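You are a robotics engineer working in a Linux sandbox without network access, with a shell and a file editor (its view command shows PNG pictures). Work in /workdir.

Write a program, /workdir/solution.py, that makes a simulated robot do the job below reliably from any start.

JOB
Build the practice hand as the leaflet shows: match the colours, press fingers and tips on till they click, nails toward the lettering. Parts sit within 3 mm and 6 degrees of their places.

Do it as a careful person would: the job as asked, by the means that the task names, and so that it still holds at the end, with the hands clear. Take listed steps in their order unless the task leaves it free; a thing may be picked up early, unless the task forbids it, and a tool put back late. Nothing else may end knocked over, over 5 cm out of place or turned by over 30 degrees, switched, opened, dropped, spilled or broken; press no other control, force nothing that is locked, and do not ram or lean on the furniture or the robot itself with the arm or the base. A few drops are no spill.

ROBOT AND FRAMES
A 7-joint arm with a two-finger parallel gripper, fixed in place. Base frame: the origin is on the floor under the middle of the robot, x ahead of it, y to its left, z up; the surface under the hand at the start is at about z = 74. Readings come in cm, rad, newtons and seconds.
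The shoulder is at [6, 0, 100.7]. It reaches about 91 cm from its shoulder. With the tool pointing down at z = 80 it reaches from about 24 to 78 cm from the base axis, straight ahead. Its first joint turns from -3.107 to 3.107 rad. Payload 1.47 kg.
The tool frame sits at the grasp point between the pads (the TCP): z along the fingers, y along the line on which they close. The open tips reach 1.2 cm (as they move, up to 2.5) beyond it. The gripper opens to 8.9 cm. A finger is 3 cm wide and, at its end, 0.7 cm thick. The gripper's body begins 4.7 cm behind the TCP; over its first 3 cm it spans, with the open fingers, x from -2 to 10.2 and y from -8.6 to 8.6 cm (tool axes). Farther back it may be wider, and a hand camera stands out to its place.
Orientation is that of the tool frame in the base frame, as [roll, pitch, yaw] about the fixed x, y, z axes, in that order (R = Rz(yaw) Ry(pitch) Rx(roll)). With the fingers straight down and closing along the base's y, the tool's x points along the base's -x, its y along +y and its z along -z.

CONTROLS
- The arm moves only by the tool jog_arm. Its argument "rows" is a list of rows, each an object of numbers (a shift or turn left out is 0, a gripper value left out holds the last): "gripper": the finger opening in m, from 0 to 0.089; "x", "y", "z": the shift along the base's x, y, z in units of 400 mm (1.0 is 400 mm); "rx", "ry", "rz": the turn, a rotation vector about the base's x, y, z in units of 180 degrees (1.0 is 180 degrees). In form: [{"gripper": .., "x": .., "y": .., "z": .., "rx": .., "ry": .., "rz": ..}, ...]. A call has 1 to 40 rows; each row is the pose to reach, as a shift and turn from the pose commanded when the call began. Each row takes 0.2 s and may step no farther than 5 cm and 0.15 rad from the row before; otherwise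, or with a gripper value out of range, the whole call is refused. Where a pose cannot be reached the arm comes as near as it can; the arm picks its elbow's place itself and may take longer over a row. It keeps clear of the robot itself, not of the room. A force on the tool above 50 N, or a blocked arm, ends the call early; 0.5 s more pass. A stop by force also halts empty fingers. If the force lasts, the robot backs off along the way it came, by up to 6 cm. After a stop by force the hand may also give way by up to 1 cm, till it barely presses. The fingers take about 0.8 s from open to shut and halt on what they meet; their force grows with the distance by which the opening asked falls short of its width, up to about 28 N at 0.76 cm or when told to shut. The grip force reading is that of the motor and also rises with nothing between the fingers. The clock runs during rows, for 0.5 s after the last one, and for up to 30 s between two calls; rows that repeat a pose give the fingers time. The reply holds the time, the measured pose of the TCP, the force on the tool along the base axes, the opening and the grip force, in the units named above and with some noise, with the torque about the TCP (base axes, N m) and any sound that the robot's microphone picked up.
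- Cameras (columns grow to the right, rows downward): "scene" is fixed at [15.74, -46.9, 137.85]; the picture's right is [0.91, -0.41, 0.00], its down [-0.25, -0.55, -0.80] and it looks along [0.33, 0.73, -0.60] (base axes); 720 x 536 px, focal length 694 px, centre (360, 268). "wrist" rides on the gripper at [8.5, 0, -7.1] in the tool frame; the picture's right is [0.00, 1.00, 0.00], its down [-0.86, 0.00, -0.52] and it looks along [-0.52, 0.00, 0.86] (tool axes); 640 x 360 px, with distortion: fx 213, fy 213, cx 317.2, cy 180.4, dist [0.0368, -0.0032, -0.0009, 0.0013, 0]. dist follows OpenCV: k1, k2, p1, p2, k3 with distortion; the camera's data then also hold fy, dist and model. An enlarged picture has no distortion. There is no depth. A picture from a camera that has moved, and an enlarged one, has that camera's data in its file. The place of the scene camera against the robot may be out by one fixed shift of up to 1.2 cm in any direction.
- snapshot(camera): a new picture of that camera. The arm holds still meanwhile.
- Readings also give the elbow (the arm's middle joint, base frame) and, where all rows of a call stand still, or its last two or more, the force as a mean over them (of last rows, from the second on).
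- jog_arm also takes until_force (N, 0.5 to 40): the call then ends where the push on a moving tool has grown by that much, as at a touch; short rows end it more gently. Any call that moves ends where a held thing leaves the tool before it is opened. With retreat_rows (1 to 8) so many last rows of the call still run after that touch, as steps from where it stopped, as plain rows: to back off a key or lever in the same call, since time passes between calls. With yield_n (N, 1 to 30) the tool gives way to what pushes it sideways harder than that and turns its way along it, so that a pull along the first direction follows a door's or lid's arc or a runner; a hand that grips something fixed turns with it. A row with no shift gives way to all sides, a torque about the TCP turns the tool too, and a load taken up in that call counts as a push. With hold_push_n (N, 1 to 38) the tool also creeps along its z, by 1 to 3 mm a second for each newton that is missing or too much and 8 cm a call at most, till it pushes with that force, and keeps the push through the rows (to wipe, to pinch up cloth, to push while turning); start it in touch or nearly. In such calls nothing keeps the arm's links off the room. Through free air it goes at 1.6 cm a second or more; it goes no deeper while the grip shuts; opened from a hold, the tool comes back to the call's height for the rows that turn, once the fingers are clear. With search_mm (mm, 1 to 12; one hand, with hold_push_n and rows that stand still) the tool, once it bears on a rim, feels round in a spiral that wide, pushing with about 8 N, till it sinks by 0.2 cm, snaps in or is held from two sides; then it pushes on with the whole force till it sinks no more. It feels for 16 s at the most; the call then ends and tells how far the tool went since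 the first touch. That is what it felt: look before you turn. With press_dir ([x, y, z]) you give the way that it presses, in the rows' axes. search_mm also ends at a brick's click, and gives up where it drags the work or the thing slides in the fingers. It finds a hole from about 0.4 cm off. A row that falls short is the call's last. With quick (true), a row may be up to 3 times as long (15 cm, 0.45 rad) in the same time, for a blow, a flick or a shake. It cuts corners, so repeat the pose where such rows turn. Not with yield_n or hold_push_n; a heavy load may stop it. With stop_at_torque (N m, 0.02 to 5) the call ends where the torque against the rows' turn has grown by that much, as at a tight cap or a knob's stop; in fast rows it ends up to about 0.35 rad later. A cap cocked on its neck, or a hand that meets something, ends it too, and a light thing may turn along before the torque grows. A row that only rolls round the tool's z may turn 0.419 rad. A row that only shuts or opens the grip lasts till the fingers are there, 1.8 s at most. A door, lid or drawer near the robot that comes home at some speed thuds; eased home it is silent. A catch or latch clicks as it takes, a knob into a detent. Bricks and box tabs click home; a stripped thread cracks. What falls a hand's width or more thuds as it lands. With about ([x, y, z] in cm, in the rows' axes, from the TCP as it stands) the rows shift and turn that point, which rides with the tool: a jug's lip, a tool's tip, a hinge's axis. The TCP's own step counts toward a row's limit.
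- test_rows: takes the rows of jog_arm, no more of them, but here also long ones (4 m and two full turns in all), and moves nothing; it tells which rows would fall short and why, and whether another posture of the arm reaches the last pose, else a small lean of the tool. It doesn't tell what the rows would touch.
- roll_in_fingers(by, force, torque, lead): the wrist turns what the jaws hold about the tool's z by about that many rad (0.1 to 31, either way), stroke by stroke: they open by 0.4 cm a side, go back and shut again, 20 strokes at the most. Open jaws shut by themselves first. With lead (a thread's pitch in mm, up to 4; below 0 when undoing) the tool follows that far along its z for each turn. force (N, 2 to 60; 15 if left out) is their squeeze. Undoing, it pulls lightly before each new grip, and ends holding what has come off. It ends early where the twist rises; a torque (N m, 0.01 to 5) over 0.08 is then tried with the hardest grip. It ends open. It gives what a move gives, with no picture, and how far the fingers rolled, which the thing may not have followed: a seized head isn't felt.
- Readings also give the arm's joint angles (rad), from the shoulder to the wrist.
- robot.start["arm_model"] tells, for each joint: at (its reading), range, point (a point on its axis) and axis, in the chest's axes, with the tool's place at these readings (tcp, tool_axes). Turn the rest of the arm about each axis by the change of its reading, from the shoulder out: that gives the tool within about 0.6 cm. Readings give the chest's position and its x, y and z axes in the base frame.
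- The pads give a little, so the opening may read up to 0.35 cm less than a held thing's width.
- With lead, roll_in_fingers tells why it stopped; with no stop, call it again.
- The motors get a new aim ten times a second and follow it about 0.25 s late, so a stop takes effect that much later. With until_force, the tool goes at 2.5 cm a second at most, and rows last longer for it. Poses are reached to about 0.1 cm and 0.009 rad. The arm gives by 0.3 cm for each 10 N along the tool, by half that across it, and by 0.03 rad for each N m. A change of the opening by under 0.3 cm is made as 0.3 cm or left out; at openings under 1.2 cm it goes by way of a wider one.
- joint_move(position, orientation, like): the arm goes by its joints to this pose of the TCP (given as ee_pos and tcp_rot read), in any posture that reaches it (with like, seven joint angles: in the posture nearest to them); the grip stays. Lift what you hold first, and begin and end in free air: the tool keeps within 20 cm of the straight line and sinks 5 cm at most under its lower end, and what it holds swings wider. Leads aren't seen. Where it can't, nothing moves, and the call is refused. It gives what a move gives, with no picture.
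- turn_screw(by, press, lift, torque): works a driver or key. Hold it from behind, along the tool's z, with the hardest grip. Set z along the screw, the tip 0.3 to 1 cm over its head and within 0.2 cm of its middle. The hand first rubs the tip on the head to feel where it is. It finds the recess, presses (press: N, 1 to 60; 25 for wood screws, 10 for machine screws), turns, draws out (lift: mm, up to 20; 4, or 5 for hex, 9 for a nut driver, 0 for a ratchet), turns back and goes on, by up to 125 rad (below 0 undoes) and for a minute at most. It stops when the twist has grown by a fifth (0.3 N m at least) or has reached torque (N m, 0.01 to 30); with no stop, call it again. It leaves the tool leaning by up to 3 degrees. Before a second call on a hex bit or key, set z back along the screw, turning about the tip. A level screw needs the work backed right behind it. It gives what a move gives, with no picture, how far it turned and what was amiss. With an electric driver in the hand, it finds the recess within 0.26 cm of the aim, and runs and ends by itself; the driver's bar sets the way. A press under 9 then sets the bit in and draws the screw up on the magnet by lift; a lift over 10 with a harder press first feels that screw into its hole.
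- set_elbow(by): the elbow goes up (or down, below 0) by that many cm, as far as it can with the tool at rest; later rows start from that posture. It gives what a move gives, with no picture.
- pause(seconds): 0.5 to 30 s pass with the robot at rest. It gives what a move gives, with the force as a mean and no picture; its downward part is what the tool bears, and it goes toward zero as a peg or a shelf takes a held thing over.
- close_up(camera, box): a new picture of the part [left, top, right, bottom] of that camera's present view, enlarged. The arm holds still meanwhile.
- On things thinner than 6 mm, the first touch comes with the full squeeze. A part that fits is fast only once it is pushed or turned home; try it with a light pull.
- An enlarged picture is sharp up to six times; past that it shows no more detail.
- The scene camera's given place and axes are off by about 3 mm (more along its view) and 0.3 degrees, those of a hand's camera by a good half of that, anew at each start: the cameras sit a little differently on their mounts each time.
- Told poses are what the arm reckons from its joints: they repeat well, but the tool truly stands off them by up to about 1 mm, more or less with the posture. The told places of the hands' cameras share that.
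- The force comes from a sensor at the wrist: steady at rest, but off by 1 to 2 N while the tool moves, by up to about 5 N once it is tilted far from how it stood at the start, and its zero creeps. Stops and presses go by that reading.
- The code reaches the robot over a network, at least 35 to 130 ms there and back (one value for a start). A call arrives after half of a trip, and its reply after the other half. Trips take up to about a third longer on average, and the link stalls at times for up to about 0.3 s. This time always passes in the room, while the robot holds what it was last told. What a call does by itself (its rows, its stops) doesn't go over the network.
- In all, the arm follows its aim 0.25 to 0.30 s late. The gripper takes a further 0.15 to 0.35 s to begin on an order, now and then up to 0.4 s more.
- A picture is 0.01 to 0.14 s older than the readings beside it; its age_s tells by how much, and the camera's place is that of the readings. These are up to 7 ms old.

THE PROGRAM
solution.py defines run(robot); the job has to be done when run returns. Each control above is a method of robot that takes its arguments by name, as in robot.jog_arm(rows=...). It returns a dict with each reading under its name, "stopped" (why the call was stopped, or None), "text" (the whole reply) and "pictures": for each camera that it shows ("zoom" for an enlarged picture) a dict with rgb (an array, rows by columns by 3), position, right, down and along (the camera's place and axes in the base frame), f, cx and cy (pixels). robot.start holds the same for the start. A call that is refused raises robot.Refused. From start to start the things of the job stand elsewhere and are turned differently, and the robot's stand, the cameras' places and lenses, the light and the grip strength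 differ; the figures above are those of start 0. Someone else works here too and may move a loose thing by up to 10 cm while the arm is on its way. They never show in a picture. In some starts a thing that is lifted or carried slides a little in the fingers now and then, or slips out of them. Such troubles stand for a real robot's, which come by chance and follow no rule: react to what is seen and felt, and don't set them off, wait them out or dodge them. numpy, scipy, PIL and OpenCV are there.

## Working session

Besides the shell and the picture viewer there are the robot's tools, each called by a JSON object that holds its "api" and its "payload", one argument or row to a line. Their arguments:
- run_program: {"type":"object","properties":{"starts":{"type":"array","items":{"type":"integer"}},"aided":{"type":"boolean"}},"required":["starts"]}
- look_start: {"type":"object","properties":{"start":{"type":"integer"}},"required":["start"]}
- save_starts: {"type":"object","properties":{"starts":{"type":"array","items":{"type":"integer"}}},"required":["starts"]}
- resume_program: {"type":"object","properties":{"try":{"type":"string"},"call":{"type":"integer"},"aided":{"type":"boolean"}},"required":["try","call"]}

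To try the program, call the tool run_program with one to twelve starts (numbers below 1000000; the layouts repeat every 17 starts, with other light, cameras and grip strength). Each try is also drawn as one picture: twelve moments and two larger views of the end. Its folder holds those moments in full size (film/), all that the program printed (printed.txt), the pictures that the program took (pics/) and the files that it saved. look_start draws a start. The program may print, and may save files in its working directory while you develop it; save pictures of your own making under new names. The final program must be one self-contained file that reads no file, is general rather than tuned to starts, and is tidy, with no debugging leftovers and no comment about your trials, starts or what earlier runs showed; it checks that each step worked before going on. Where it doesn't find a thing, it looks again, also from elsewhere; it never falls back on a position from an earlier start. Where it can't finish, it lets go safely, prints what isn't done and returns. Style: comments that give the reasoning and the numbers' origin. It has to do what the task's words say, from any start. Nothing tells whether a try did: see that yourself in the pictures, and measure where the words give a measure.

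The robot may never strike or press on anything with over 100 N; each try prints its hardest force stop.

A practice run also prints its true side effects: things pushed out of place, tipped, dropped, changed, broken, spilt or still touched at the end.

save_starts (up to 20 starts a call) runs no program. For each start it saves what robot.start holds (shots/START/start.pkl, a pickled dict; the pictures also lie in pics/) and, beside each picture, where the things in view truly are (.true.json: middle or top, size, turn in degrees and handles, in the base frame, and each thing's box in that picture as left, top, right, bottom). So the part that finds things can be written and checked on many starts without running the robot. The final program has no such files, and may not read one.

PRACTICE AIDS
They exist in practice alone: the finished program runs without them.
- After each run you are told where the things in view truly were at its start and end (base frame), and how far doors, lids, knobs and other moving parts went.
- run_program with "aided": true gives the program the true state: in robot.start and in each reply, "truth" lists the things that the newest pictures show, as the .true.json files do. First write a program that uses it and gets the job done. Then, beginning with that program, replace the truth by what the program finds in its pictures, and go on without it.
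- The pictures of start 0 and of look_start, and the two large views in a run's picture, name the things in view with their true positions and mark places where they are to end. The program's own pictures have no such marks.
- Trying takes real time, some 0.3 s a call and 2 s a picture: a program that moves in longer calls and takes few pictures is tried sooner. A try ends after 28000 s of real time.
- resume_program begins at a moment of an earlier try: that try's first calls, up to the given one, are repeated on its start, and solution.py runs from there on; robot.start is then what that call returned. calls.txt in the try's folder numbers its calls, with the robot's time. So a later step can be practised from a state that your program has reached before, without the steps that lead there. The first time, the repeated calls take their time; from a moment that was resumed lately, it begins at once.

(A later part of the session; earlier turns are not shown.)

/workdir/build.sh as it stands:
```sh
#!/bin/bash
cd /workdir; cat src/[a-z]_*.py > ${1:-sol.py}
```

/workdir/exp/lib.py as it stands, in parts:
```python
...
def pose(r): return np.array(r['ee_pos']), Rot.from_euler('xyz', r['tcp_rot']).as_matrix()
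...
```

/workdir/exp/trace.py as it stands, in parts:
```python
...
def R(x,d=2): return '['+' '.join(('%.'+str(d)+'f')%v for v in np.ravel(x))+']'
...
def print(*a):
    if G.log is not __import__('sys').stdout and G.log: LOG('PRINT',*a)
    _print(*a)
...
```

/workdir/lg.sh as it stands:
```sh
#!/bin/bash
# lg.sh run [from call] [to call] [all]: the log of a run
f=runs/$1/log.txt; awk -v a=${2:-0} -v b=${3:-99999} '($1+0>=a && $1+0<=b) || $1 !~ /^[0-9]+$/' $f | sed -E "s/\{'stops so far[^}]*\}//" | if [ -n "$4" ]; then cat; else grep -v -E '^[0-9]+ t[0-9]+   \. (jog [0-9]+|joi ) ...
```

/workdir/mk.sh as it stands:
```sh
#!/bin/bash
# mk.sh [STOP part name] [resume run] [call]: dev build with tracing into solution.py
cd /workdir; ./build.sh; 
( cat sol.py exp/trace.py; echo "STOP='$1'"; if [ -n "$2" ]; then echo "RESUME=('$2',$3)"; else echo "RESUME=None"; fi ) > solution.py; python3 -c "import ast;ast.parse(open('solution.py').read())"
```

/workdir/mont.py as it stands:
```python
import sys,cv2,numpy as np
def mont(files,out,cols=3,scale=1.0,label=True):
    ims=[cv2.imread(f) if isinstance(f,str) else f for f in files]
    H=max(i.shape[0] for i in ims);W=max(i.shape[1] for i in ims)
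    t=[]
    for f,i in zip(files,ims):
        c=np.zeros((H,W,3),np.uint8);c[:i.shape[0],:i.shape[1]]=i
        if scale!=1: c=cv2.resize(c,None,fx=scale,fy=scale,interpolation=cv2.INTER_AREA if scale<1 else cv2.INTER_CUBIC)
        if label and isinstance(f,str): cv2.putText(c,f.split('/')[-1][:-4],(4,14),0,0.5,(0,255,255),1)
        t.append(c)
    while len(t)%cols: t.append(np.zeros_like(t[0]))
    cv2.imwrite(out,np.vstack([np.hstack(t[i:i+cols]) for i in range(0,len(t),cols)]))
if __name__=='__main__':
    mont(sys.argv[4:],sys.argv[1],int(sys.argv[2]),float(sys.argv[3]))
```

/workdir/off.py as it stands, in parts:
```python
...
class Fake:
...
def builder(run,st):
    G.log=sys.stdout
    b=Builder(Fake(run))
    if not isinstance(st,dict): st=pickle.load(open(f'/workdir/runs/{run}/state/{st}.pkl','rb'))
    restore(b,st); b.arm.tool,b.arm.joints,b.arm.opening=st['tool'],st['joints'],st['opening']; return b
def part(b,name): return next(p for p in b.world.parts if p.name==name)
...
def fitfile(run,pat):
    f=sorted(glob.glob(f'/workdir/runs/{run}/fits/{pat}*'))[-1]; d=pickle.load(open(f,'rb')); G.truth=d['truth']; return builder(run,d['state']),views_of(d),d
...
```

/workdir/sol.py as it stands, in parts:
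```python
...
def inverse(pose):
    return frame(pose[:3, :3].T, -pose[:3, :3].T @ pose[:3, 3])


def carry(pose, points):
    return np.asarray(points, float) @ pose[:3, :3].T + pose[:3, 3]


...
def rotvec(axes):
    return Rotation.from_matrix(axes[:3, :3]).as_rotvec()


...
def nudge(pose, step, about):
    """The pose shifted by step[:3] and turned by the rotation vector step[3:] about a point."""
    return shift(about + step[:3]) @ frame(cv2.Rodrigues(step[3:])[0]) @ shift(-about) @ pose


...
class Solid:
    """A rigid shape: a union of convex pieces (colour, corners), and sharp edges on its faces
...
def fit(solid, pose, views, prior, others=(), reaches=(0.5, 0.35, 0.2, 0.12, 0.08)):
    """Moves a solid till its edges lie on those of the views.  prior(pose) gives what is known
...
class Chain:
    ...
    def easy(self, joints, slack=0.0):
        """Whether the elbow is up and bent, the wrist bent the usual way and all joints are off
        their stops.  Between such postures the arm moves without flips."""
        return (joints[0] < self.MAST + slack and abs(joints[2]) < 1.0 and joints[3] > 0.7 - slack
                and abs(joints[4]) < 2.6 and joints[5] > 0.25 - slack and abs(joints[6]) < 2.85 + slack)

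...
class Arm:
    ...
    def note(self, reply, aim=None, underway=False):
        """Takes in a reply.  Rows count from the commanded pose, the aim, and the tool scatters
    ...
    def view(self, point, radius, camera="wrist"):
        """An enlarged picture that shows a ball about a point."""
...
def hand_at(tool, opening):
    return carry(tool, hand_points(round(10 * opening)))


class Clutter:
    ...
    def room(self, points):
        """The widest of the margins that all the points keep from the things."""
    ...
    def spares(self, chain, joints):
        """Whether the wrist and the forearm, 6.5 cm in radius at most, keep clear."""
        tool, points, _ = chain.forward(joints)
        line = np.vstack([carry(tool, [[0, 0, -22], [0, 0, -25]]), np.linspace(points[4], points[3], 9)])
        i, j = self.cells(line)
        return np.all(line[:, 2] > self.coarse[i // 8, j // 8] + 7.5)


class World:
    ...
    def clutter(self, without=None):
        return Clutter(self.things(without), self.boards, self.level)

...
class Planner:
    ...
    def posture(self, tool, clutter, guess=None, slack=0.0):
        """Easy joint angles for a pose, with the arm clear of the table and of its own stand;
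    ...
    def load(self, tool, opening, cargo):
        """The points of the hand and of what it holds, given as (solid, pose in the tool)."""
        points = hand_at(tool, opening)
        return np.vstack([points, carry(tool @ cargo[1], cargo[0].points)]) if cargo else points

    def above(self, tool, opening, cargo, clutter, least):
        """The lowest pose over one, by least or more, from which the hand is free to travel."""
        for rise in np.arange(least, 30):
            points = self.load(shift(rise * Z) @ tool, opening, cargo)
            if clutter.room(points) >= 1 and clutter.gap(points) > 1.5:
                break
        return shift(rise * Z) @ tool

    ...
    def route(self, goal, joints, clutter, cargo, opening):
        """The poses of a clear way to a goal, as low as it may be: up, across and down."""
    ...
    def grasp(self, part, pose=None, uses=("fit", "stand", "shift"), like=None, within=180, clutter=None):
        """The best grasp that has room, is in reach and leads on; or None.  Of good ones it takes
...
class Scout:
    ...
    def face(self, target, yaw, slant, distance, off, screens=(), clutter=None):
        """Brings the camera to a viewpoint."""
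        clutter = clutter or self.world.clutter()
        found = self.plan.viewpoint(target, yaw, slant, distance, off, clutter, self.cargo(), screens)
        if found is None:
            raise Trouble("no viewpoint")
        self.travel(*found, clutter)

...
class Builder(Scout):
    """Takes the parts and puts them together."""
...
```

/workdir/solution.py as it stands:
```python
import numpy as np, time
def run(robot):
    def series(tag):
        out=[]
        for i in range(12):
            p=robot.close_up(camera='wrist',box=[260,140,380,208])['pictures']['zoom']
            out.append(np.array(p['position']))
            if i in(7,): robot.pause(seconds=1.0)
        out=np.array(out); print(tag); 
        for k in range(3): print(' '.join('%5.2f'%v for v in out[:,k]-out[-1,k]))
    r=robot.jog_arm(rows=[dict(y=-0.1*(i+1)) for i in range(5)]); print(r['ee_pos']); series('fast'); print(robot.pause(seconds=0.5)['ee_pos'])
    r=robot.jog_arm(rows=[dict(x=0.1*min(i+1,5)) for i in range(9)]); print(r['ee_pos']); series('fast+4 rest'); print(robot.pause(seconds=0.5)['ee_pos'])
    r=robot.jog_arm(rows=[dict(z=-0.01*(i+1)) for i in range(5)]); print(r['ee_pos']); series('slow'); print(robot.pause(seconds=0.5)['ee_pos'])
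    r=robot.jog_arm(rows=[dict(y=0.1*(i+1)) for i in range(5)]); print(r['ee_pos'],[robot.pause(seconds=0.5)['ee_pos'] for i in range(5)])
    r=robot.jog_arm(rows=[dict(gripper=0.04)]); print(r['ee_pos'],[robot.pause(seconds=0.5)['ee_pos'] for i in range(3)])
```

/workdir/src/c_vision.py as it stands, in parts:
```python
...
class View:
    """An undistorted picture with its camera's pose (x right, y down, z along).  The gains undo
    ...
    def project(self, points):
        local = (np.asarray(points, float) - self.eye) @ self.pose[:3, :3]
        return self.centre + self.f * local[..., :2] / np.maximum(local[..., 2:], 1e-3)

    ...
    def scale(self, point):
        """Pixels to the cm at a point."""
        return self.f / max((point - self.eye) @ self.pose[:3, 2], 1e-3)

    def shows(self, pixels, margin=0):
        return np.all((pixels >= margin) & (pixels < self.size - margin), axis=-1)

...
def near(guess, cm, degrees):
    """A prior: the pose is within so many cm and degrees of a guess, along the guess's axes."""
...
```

```bash
cd /workdir; grep calibrated runs/016*/log.txt; cat > t.py <<'E'
from off import *
for run in ('016_start9','016_start0'):
  for f in sorted(glob.glob(f'runs/{run}/fits/*h_*'))[::9]:
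    b,vs,d=fitfile(run,os.path.basename(f)); p=part(b,d['name']); v=vs[0]
    T=v.pose@inverse(b.arm.told_mount@b.arm.mount_error); J=v.hand[0][0]; v.hand=[]; o=[]
    for half in (slice(0,3),slice(3,6)):
        S=Solid(list(zip(J.colours,J.corners))[half],lowest=J.lowest)
        Q,q=fit(S,T,[v],near(T,[0.3,0.3,0.02],0.05),[(p.solid,d['pose'])],reaches=(0.3,0.25,0.2,0.1,0.05,0.04))
        o.append(R((inverse(T)@Q)[:3,3])+' q%.2f'%q)
    print(os.path.basename(f)[:22],b.arm.opening,o)
E
python3 t.py
cat > t2.py <<'E'
from off import *
for run,n in (('016_start0',521),('016_start0',32)):
  b=builder(run,n); w=b.world; pl=b.plan; b.arm.aim=b.arm.tool; c=w.clutter()
  print(R(b.arm.joints),R(b.arm.tool[:3,3]),R(b.arm.tool[:3,2]),pl.chain.easy(b.arm.joints,0.1),c.spares(pl.chain,b.arm.joints),c.room(hand_at(b.arm.tool,b.arm.opening)))
E
python3 t2.py; ./lg.sh 016_start0 33 37 all | cut -c1-150;  ./lg.sh 016_start0 514 517 all | cut -c1-150
```

```text
runs/016_start0/log.txt:7 t11 calibrated True [-0.05 0.03 -0.19] [1.00 0.98 0.99]
runs/016_start9/log.txt:7 t8 calibrated True [-0.02 -0.05 -0.09] [1.11 1.11 1.14]
0043_4_h_ring.pkl 4.4 ['[0.04 -0.05 0.00] q0.85', '[0.05 -0.20 0.00] q0.85']
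0110_22_h_red-finger.p 2.12 ['[0.09 -0.07 0.00] q0.32', '[0.21 -0.18 -0.00] q0.49']
0176_40_h_red-tip.pkl 2.08 ['[0.04 -0.05 0.00] q0.77', '[0.05 -0.19 0.00] q0.75']
0242_60_h_orange-finge 1.93 ['[0.05 -0.05 -0.00] q0.53', '[0.04 -0.18 0.00] q0.72']
0312_79_h_blue-finger. 1.93 ['[0.04 -0.06 0.00] q0.87', '[0.05 -0.19 0.00] q0.89']
0375_100_h_purple-fing 1.68 ['[0.04 -0.09 0.00] q0.88', '[0.04 -0.15 0.00] q0.90']
0443_120_h_green-tip.p 1.84 ['[0.04 -0.06 0.00] q0.77', '[0.05 -0.18 0.00] q0.77']
0495_138_h_blue-tip.pk 1.84 ['[0.04 -0.06 0.00] q0.49', '[0.04 -0.18 0.00] q0.56']
0573_159_h_purple-tip. 1.68 ['[0.04 -0.06 0.00] q0.89', '[0.04 -0.19 0.00] q0.86']
0071_10_h_ring.pkl 5.81 ['[0.09 -0.10 -0.00] q0.91', '[0.09 -0.23 0.00] q0.91']
0155_31_h_red-finger.p 2.11 ['[0.09 -0.13 -0.00] q0.85', '[0.08 -0.21 0.00] q0.86']
0201_48_h_red-tip.pkl 2.04 ['[0.09 -0.13 -0.00] q0.88', '[0.08 -0.19 0.00] q0.91']
0267_69_h_orange-finge 1.87 ['[0.08 -0.11 0.00] q0.68', '[0.09 0.03 -0.00] q0.25']
0326_87_h_green-finger 1.87 ['[0.08 -0.11 0.00] q0.83', '[0.08 -0.22 0.00] q0.88']
0376_102_h_blue-finger 1.87 ['[0.08 -0.11 0.00] q0.85', '[0.08 -0.23 0.00] q0.87']
0438_120_h_purple-fing 1.75 ['[0.08 -0.12 -0.00] q0.80', '[0.08 -0.21 0.00] q0.84']
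0487_135_h_purple-fing 1.73 ['[0.08 -0.12 -0.00] q0.89', '[0.08 -0.02 0.00] q0.35']
[-1.13 1.18 1.07 2.46 -0.76 -0.23 -0.81] [54.09 19.41 82.45] [0.43 0.79 -0.45] False True 1.0
[0.36 -0.64 -0.09 2.43 -0.08 1.01 0.06] [42.19 9.01 106.78] [0.33 0.08 -0.94] True True 2.0
33 t40   . jog 24  [59.61 41.24 92.95] F [0.2 -0.1 1.0] o 8.88 0.00   
34 t41   . jog 2  [59.32 43.34 89.34] F [-0.1 -0.3 0.3] o 8.88 0.00   
34 t41 cfm travelled 26 [0.6 1.0 0.2 0.8 -0.1 1.4 -2.6] [-0.0 -0.0 0.0 0.0 -0.0 -0.0 0.0]
37 t41 confirm ring q 1.00 v1 moved [-0.16 -0.10 -0.04] 1.2 T(0) d[-0.06 -0.15 -0.08] tilt 1/0 yaw -167/13
37 t41 cfm palm q 0.91 v1 moved [-0.11 -0.11 -0.09] 0.2 T(0) d[-0.09 -0.16 -0.05] tilt 0/0 yaw -83/-83
37 t41 grasp ring fit merit -0.75 lean 31 camz -0.51 w 4.40 open 5.60 q [0.7 0.7 0.0 1.8 -1.0 0.3 -1.7]
37 t41 PRINT no clear way
37 t41 ==== build ring 1 cpu 12
  File "solution.py", line 1959, in run
    try: _run(spy)
         ~~~~^^^^^
  File "solution.py", line 1851, in run
    builder.build(part)
    ~~~~~~~~~~~~~^^^^^^
  File "solution.py", line 1946, in _build
    if not part.built: _bb(s,part)
                       ~~~^^^^^^^^
  File "solution.py", line 1844, in build
    raise Trouble(f"the {part.name} is not built in")
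<run_path>.Trouble: the orange tip is not built in

514 t718   . jog 2  [49.19 -5.55 79.61] F [0.2 0.5 -2.1] o 1.85 28.10   
515 t718 held orange tip q 0.71 slid [0.02 0.03 0.01] turned [0.7 0.3 -0.4] T(0) d[0.02 -0.16 -0.05] tilt 92/92 yaw -9/-11
515 t718 held orange tip q 0.71 slid [-0.05 0.02 0.10] turned [0.9 -0.4 -0.6] T(0) d[0.04 -0.06 -0.10] tilt 92/92 yaw -11/-11
516 t726   . jog 33  [54.12 19.25 78.40] F [0.5 0.8 -4.5] o 1.85 28.10   
516 t726  travelled 33 [0.1 0.5 -0.0 2.3 1.9 1.0 -2.8] [-1.3 0.9 1.0 0.1 -2.8 -1.1 1.8]
517 t726 held orange tip q 0.70 slid [-0.13 -0.03 -0.10] turned [1.9 1.2 -2.5] T(0) d[-0.03 -0.03 0.20] tilt 2/1 yaw -132/-133
517 t726 held orange tip q 0.55 slid [-0.53 -0.09 0.34] turned [3.7 -3.7 -2.4] T(0) d[0.01 0.21 -0.35] tilt 4/1 yaw -131/-133
  File "solution.py", line 1959, in run
    try: _run(spy)
         ~~~~^^^^^
  File "solution.py", line 1851, in run
    builder.build(part)
    ~~~~~~~~~~~~~^^^^^^
  File "solution.py", line 1946, in _build
    if not part.built: _bb(s,part)
                       ~~~^^^^^^^^
  File "solution.py", line 1844, in build
    raise Trouble(f"the {part.name} is not built in")
<run_path>.Trouble: the orange tip is not built in
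```

```bash
cd /workdir; cat > t.py <<'E'
from off import *
for run in ('016_start9','016_start0'):
  k=0
  for f in sorted(glob.glob(f'runs/{run}/fits/*c_*')):
    d=pickle.load(open(f,'rb'))
    if d['state']['holds'] or d['state']['opening']>6: continue
    b,vs,d=fitfile(run,os.path.basename(f)); p=part(b,d['name']); v=vs[-1]
    T=v.pose@inverse(b.arm.told_mount@b.arm.mount_error); J=v.hand[0][0]; v.hand=[]; o=[]
    if not v.shows(v.project(carry(T,[[0,s*(b.arm.opening/2+0.7),1.5] for s in(-1,1)]))).all() or v.scale(T[:3,3])<50: continue
    k+=1
    if k%4: continue
    for half in (slice(0,3),slice(3,6)):
        S=Solid(list(zip(J.colours,J.corners))[half],lowest=J.lowest)
        Q,q=fit(S,T,[v],near(T,[0.3,0.3,0.02],0.05),[],reaches=(0.3,0.25,0.2,0.1,0.05,0.04))
        o.append(R((inverse(T)@Q)[:3,3])+' q%.2f'%q)
    print(os.path.basename(f)[:22],b.arm.opening,o)
b,vs,d=fitfile('016_start0','0037*ring'); w=b.world; pl=b.plan; b.arm.aim=b.arm.tool; c=w.clutter()
g=pl.grasp(w.ring); h=pl.above(g.tool,g.opening,None,c,2); j=pl.posture(h,c,g.joints,0.1); print(R(h[:3,3]),j)
_leg=pl.leg
def leg(s,e,*a):
    r=_leg(s,e,*a); print('leg',R(s[0][:3,3]),R(e[0][:3,3]),R(e[1],1),r and len(r)); return r
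pl.leg=leg; pl.route(h,j,c,None,8.88)
print([c.room(hand_at(h,o)) for o in (5.6,8.88)])
E
python3 t.py
```

```text
0152_31_c_red-tip.pkl 3.12 ['[0.04 -0.12 0.00] q0.92', '[0.04 -0.13 0.00] q0.94']
0279_70_c_green-finger 3.2 ['[0.04 -0.11 0.00] q0.86', '[0.05 -0.14 0.00] q0.88']
0488_135_c_blue-tip.pk 3.12 ['[0.02 -0.12 0.00] q0.71', '[0.04 -0.13 0.00] q0.93']
0254_65_c_red-tip.pkl 3.07 ['[0.08 -0.18 0.00] q0.59', '[0.05 -0.15 0.00] q0.56']
0339_91_c_green-finger 2.95 ['[0.08 -0.17 -0.00] q0.93', '[0.08 -0.16 0.00] q0.93']
[55.20 42.42 83.59] [ 0.66  0.53  0.07  1.87 -0.89  0.36 -1.87]
leg [59.32 43.34 89.34] [55.20 42.42 83.59] [0.7 0.5 0.1 1.9 -0.9 0.4 -1.9] None
leg [59.32 43.34 89.34] [55.20 42.42 87.59] [0.7 0.5 0.1 1.9 -0.8 0.4 -2.0] 7
leg [55.20 42.42 87.59] [55.20 42.42 83.59] [0.7 0.5 0.1 1.9 -0.9 0.4 -1.9] None
leg [59.32 43.34 89.34] [59.32 43.34 91.59] [0.6 1.0 0.1 0.8 -0.0 1.5 -2.7] 2
leg [59.32 43.34 91.59] [55.20 42.42 91.59] [0.7 0.4 0.1 1.9 -0.7 0.5 -2.1] 7
leg [55.20 42.42 91.59] [55.20 42.42 83.59] [0.7 0.5 0.1 1.9 -0.9 0.4 -1.9] None
leg [59.32 43.34 89.34] [57.86 42.16 95.59] [0.6 0.8 0.1 0.9 -0.0 1.5 -2.7] 3
leg [57.86 42.16 95.59] [55.20 42.42 95.59] [0.7 0.3 0.1 1.8 -0.6 0.6 -2.2] 7
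leg [55.20 42.42 95.59] [55.20 42.42 83.59] [0.7 0.5 0.1 1.9 -0.9 0.4 -1.9] None
leg [59.32 43.34 89.34] [56.70 41.21 100.59] [0.6 0.8 0.1 0.8 -0.0 1.6 -2.7] 4
leg [56.70 41.21 100.59] [55.20 42.42 100.59] [0.6 0.3 0.1 1.8 -0.5 0.7 -2.3] 7
leg [55.20 42.42 100.59] [55.20 42.42 83.59] [0.7 0.5 0.1 1.9 -0.9 0.4 -1.9] None
leg [59.32 43.34 89.34] [55.30 40.08 106.59] [0.6 0.8 0.1 0.6 -0.0 1.8 -2.7] 6
leg [55.30 40.08 106.59] [55.20 42.42 106.59] [0.6 0.2 0.2 1.6 -0.4 0.8 -2.3] 7
leg [55.20 42.42 106.59] [55.20 42.42 83.59] [0.7 0.5 0.1 1.9 -0.9 0.4 -1.9] None
leg [59.32 43.34 89.34] [46.14 32.63 113.59] [0.6 0.2 0.1 1.3 -0.0 1.7 -2.7] 9
leg [46.14 32.63 113.59] [55.20 42.42 113.59] [0.6 0.2 0.2 1.5 -0.4 1.0 -2.4] 6
leg [55.20 42.42 113.59] [55.20 42.42 83.59] [0.7 0.5 0.1 1.9 -0.9 0.4 -1.9] None
leg [59.32 43.34 89.34] [41.80 29.10 121.59] [0.6 0.1 0.1 1.2 0.0 1.9 -2.7] 12
leg [41.80 29.10 121.59] [55.20 42.42 121.59] [0.7 0.3 0.2 1.1 -0.4 1.2 -2.5] 6
leg [55.20 42.42 121.59] [55.20 42.42 83.59] [0.7 0.5 0.1 1.9 -0.9 0.4 -1.9] None
[1.0, 0.0]
```

```bash
cd /workdir; cat > t.py <<'E'
from off import *
for run in ('016_start9','016_start0'):
  Ts,Cs=[],[]
  for f in sorted(glob.glob(f'runs/{run}/fits/*_[ch]_*')):
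    d=pickle.load(open(f,'rb')); st=d['state']; Ts.append(st['tool']); Cs.append(d['views'][-1]['pose']@inverse(st['mount']))
  s=Fake(run).start; b=builder(run,st); M0=b.arm.told_mount; print('told mount',R(M0[:3,3],3))
  Ts,Cs=np.array(Ts),np.array(Cs)
  A=np.concatenate([np.concatenate([T[:3,:3],np.eye(3)],1) for T in Ts]); y=np.concatenate([C[:3,3]-T[:3,3] for T,C in zip(Ts,Cs)])
  x=np.linalg.lstsq(A,y,rcond=None)[0]; print('pos: mount',R(x[:3],3),'base offset',R(x[3:],3),'rms',R((A@x-y).reshape(-1,3).std(0),3),'without',R((A[:,:3]@np.linalg.lstsq(A[:,:3],y,rcond=None)[0]-y).reshape(-1,3).std(0),3))
  y=np.degrees(np.concatenate([rotvec(C@inverse(T@M0)) for T,C in zip(Ts,Cs)]))
  x=np.linalg.lstsq(A,y,rcond=None)[0]; print('rot: mount',R(x[:3],3),'base offset',R(x[3:],3),'rms',R((A@x-y).reshape(-1,3).std(0),3),'without',R((A[:,:3]@np.linalg.lstsq(A[:,:3],y,rcond=None)[0]-y).reshape(-1,3).std(0),3))
E
python3 t.py
```

```text
told mount [8.446 -0.045 -7.047]
pos: mount [8.516 -0.004 -7.060] base offset [0.032 -0.067 -0.037] rms [0.038 0.024 0.037] without [0.041 0.026 0.037]
rot: mount [-0.106 0.022 0.045] base offset [-0.099 -0.035 0.008] rms [0.049 0.045 0.058] without [0.050 0.048 0.058]
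told mount [8.540 -0.081 -7.050]
pos: mount [8.506 0.001 -7.070] base offset [-0.038 -0.082 -0.055] rms [0.024 0.024 0.033] without [0.035 0.036 0.033]
rot: mount [-0.063 0.067 0.032] base offset [-0.080 -0.046 0.054] rms [0.044 0.040 0.039] without [0.045 0.051 0.042]
```

```bash
cd /workdir; ./mk.sh "" 016_start0 32; cat >> solution.py <<'E'
def _run(robot):
    b=Builder(robot); arm=b.arm; p=b.world.base; out=[]
    top=carry(p.pose,5.4*Z)
    for yaw,slant in [(y,s) for y in range(0,360,45) for s in (0,36)]:
        try: b.face(top,yaw,slant,16,10)
        except Trouble as e: print(e); continue
        t0=arm.tool; aim=arm.aim; arm.note(robot.pause(seconds=0.5),arm.aim)
        v=arm.view(top,2.0)
        out.append(dict(t0=t0,aim=aim,tool=arm.tool,cam=v.pose@inverse(arm.mount_error),rgb=v.raw,f=v.f,c=v.centre,q=arm.joints))
    pickle.dump(dict(out=out,base=p.pose,gains=arm.gains),open('exp.pkl','wb'))
E
```

```text
(no output)
```

{"api": "resume_program", "payload": {
  "try": "016_start0",
  "call": 32
}}

```text
start 0: the program ran to its end; ended at 85 s after 50 calls; force stops 0; side effects: none; picture: runs/018_start0/film.png
truly, at the start (base frame, cm): hand base middle [44.6, 25.9, 76.7], turned -130.0 degrees; wrist ring middle [55.6, 42.6, 75.5], turned 13.0 degrees; plastic palm middle [54.2, 54.1, 79.8], turned -83.0 degrees; plastic thumb middle [52.5, 1.3, 75.8], turned -45.0 degrees; red nailed fingertip middle [48.2, -0.4, 75.7], turned 47.0 degrees; orange pegged finger middle [39.0, 1.1, 75.7], turned 152.0 degrees; orange nailed fingertip middle [49.1, -5.4, 75.6], turned -12.0 degrees; green pegged finger middle [54.8, 7.4, 75.7], turned -150.0 degrees; green nailed fingertip middle [50.5, -11.1, 74.9], turned 48.0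 degrees; blue pegged finger middle [55.8, -3.0, 77.7], turned -90.0 degrees; blue nailed fingertip middle [42.8, 11.9, 75.6], turned 88.0 degrees; purple pegged finger middle [50.8, 6.0, 76.7], turned -90.0 degrees; purple nailed fingertip middle [55.1, -13.2, 74.7], turned 38.0 degrees; parts board middle [48.0, 47.5, 75.2], turned -90.0 degrees
truly, at the end (base frame, cm): hand base middle [44.6, 25.9, 76.7], turned -130.0 degrees; wrist ring middle [55.6, 42.6, 75.5], turned 13.0 degrees; plastic thumb middle [52.5, 1.3, 75.8], turned -45.0 degrees; red nailed fingertip middle [48.2, -0.4, 75.7], turned 47.0 degrees; orange pegged finger middle [39.0, 1.1, 75.7], turned 152.0 degrees; orange nailed fingertip middle [49.1, -5.4, 75.6], turned -12.0 degrees; green pegged finger middle [54.8, 7.4, 75.7], turned -150.0 degrees; green nailed fingertip middle [50.5, -11.1, 74.9], turned 48.0 degrees; blue pegged finger middle [55.8, -3.0, 77.7], turned -90.0 degrees; blue nailed fingertip middle [42.8, 11.9, 75.6], turned 88.0 degrees; purple pegged finger middle [50.8, 6.0, 76.7], turned -90.0 degrees; purple nailed fingertip middle [55.1, -13.2, 74.7], turned 38.0 degrees; parts board middle [48.0, 47.5, 75.2], turned -90.0 degrees; parts board middle [48.0, 3.0, 74.8], turned -90.0 degrees; practice hand leaflet middle [74.7, 16.5, 87.3], turned -83.0 degrees
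```

```bash
cd /workdir; cat > t.py <<'E'
from off import *
from scipy.optimize import least_squares
d=pickle.load(open('runs/018_start0/exp.pkl','rb')); b=builder('016_start0',32); p=b.world.base; O=d['out']
post=Solid([(None,p.solid.corners[1])],p.solid.creases)
obs=[]
for o in O:
    v=View(dict(rgb=o['rgb'],f=o['f'],cx=o['c'][0],cy=o['c'][1]),o['cam'],d['gains'])
    Q,q=fit(post,d['base'],[v],near(d['base'],[0.5,0.5,0.02],[0.05,0.05,1]),reaches=(0.5,0.35,0.2,0.12,0.08,0.05,0.05))
    ray=inverse(o['cam'])[:3]@np.append(carry(Q,5.3*Z),1); obs.append(ray[:2]/ray[2])
    m=inverse(o['tool'])@o['cam']
    print('q%.2f'%q,R(carry(Q,5.3*Z)),'mount',R(m[:3,3],3),R(np.degrees(rotvec(m@inverse(b.arm.told_mount)))),'tool-aim',R(o['tool'][:3,3]-o['aim'][:3,3]),R(np.degrees(rotvec(o['tool']@inverse(o['aim'])))),'trans',R(o['t0'][:3,3]-o['tool'][:3,3]),R(np.degrees(rotvec(o['t0']@inverse(o['tool'])))))
for key in ('cam','tool','t0','aim'):
    def res(x):
        r=[]
        for o,u in zip(O,obs):
            C=(o[key] if key=='cam' else o[key]@b.arm.told_mount)@nudge(np.eye(4),x[3:],np.zeros(3)); l=carry(inverse(C),x[:3]); r+=list((l[:2]/l[2]-u)*l[2])
        return np.hstack([r,0.03*x[3:6]/0.2,0.03*x[6:]/0.004])
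    s=least_squares(res,np.append(carry(d['base'],5.3*Z),np.zeros(6))); print(key,'rms %.3f'%res(s.x)[:-6].std(),R(s.x[:6]),R(np.degrees(s.x[6:])))
E
python3 t.py
```

```text
q1.00 [44.59 25.76 78.97] mount [8.514 -0.068 -7.019] [0.01 0.04 0.01] tool-aim [0.04 -0.04 -0.02] [-0.09 0.31 0.04] trans [0.02 0.00 -0.02] [-0.00 0.11 0.07]
q1.00 [44.72 25.79 78.96] mount [8.551 -0.069 -7.038] [-0.01 0.05 -0.11] tool-aim [0.03 -0.09 -0.03] [-0.20 0.20 -0.07] trans [-0.06 0.11 0.04] [-0.11 -0.23 0.21]
q1.00 [44.61 25.77 78.96] mount [8.575 -0.011 -7.011] [0.01 0.17 -0.02] tool-aim [-0.02 -0.04 0.01] [-0.02 -0.09 -0.02] trans [0.01 0.01 -0.01] [-0.10 0.06 -0.17]
q1.00 [44.68 25.90 78.97] mount [8.594 -0.014 -7.047] [0.04 0.15 -0.06] tool-aim [0.00 -0.05 0.03] [-0.15 0.13 -0.26] trans [-0.09 0.00 -0.01] [0.10 -0.06 0.11]
q1.00 [44.64 25.76 78.97] mount [8.576 0.037 -6.986] [0.06 0.12 -0.04] tool-aim [0.02 -0.09 -0.00] [-0.08 0.03 0.10] trans [0.00 0.03 0.04] [0.00 -0.12 0.14]
q1.00 [44.62 25.91 78.96] mount [8.575 0.037 -7.022] [-0.01 0.20 -0.02] tool-aim [0.07 -0.05 -0.00] [-0.08 -0.09 -0.03] trans [0.00 -0.01 -0.01] [0.00 0.00 0.00]
q1.00 [44.66 25.81 78.97] mount [8.539 0.078 -7.038] [-0.08 0.15 0.04] tool-aim [0.05 -0.05 0.01] [-0.04 0.09 0.01] trans [0.00 0.02 0.00] [0.00 0.00 0.11]
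q1.00 [44.53 25.90 78.97] mount [8.553 0.090 -7.029] [-0.09 0.13 0.06] tool-aim [0.00 -0.02 0.08] [0.24 -0.44 0.04] trans [0.02 0.01 0.01] [0.08 0.08 -0.00]
q1.00 [44.64 25.81 78.97] mount [8.486 0.105 -7.054] [-0.21 0.08 0.02] tool-aim [0.03 -0.03 -0.04] [0.32 -0.08 0.17] trans [-0.03 -0.01 -0.01] [-0.11 -0.00 -0.02]
q0.96 [44.47 25.81 78.96] mount [8.489 0.065 -7.046] [-0.13 0.11 -0.04] tool-aim [-0.06 -0.06 -0.00] [0.20 -0.31 -0.04] trans [0.01 0.04 -0.01] [-0.00 0.11 0.11]
q1.00 [44.60 25.82 78.97] mount [8.393 0.051 -7.035] [-0.04 0.02 -0.06] tool-aim [-0.01 -0.01 0.06] [0.12 -0.16 -0.09] trans [-0.02 0.00 -0.03] [0.01 0.17 0.08]
q1.00 [44.52 25.70 78.96] mount [8.442 0.043 -7.014] [-0.17 0.05 -0.03] tool-aim [0.04 -0.07 0.03] [-0.00 -0.12 -0.00] trans [0.03 0.02 0.04] [0.01 0.09 -0.01]
q1.00 [44.58 25.80 78.97] mount [8.412 -0.028 -7.020] [-0.08 -0.01 -0.01] tool-aim [0.02 -0.06 0.03] [-0.03 0.20 -0.07] trans [-0.02 -0.02 -0.02] [0.00 0.00 0.00]
q0.84 [44.61 25.65 78.96] mount [8.420 -0.036 -6.979] [-0.15 -0.01 -0.02] tool-aim [0.02 -0.04 0.02] [-0.03 -0.09 -0.20] trans [0.00 -0.05 0.02] [0.12 0.40 -0.14]
q1.00 [44.58 25.79 78.97] mount [8.462 -0.083 -7.049] [-0.04 -0.02 -0.04] tool-aim [0.01 -0.06 -0.02] [0.16 0.28 -0.28] trans [0.02 0.01 0.00] [0.04 0.04 0.23]
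q1.00 [44.71 25.69 78.97] mount [8.477 -0.090 -7.012] [-0.13 -0.01 -0.12] tool-aim [0.01 -0.02 0.05] [0.04 0.16 0.14] trans [-0.01 0.03 0.04] [0.01 -0.17 0.03]
cam rms 0.009 [44.61 25.79 79.18 0.01 0.02 0.00] [-0.01 -0.03 0.17]
tool rms 0.011 [44.63 25.89 79.23 0.11 0.04 0.01] [-0.01 0.00 0.13]
t0 rms 0.026 [44.62 25.90 79.21 0.11 0.03 -0.00] [-0.02 -0.04 0.30]
aim rms 0.026 [44.61 25.94 79.17 0.10 0.00 0.04] [-0.01 -0.02 0.15]
```

```bash
cd /workdir && ls && wc -l src/*.py && cat mk.sh build.sh lg.sh ed.py
```

```text
ba.py
build.sh
dev.py
ed.py
exp
lg.sh
meas.py
mk.sh
mont.py
off.py
pics
runs
shots
sol.py
solution.py
src
start0
t.py
t1.py
t10.py
t11.py
t2.py
t3.py
t4.py
t5.py
t6.py
t7.py
t8.py
t9.py
view
   83 src/a_head.py
  203 src/b_shapes.py
  246 src/c_vision.py
  253 src/d_find.py
   55 src/e_arm.py
  100 src/f_robot.py
  163 src/g_room.py
  314 src/h_plan.py
  206 src/i_scout.py
  231 src/j_build.py
 1854 total
#!/bin/bash
# mk.sh [STOP part name] [resume run] [call]: dev build with tracing into solution.py
cd /workdir; ./build.sh; 
( cat sol.py exp/trace.py; echo "STOP='$1'"; if [ -n "$2" ]; then echo "RESUME=('$2',$3)"; else echo "RESUME=None"; fi ) > solution.py; python3 -c "import ast;ast.parse(open('solution.py').read())"
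#!/bin/bash
cd /workdir; cat src/[a-z]_*.py > ${1:-sol.py}
#!/bin/bash
# lg.sh run [from call] [to call] [all]: the log of a run
f=runs/$1/log.txt; awk -v a=${2:-0} -v b=${3:-99999} '($1+0>=a && $1+0<=b) || $1 !~ /^[0-9]+$/' $f | sed -E "s/\{'stops so far[^}]*\}//" | if [ -n "$4" ]; then cat; else grep -v -E '^[0-9]+ t[0-9]+   \. (jog [0-9]+|joi )  \[.*[0-9]  $| cfm |^ '; fi | cut -c1-190
def sub(f,a,b,n=1):
    f='/workdir/'+(f if '/' in f else 'src/'+[x for x in __import__('os').listdir('/workdir/src') if x.startswith(f+'_')][0])
    s=open(f).read(); assert s.count(a)==n,(f,a,s.count(a)); open(f,'w').write(s.replace(a,b))
def between(f,a,b,new):
    f='/workdir/'+(f if '/' in f else 'src/'+[x for x in __import__('os').listdir('/workdir/src') if x.startswith(f+'_')][0])
    s=open(f).read(); assert s.count(a)==1,(f,a,s.count(a)); i=s.index(a); j=len(s) if b is None else s.index(b,i+1); open(f,'w').write(s[:i]+new+s[j:])
```

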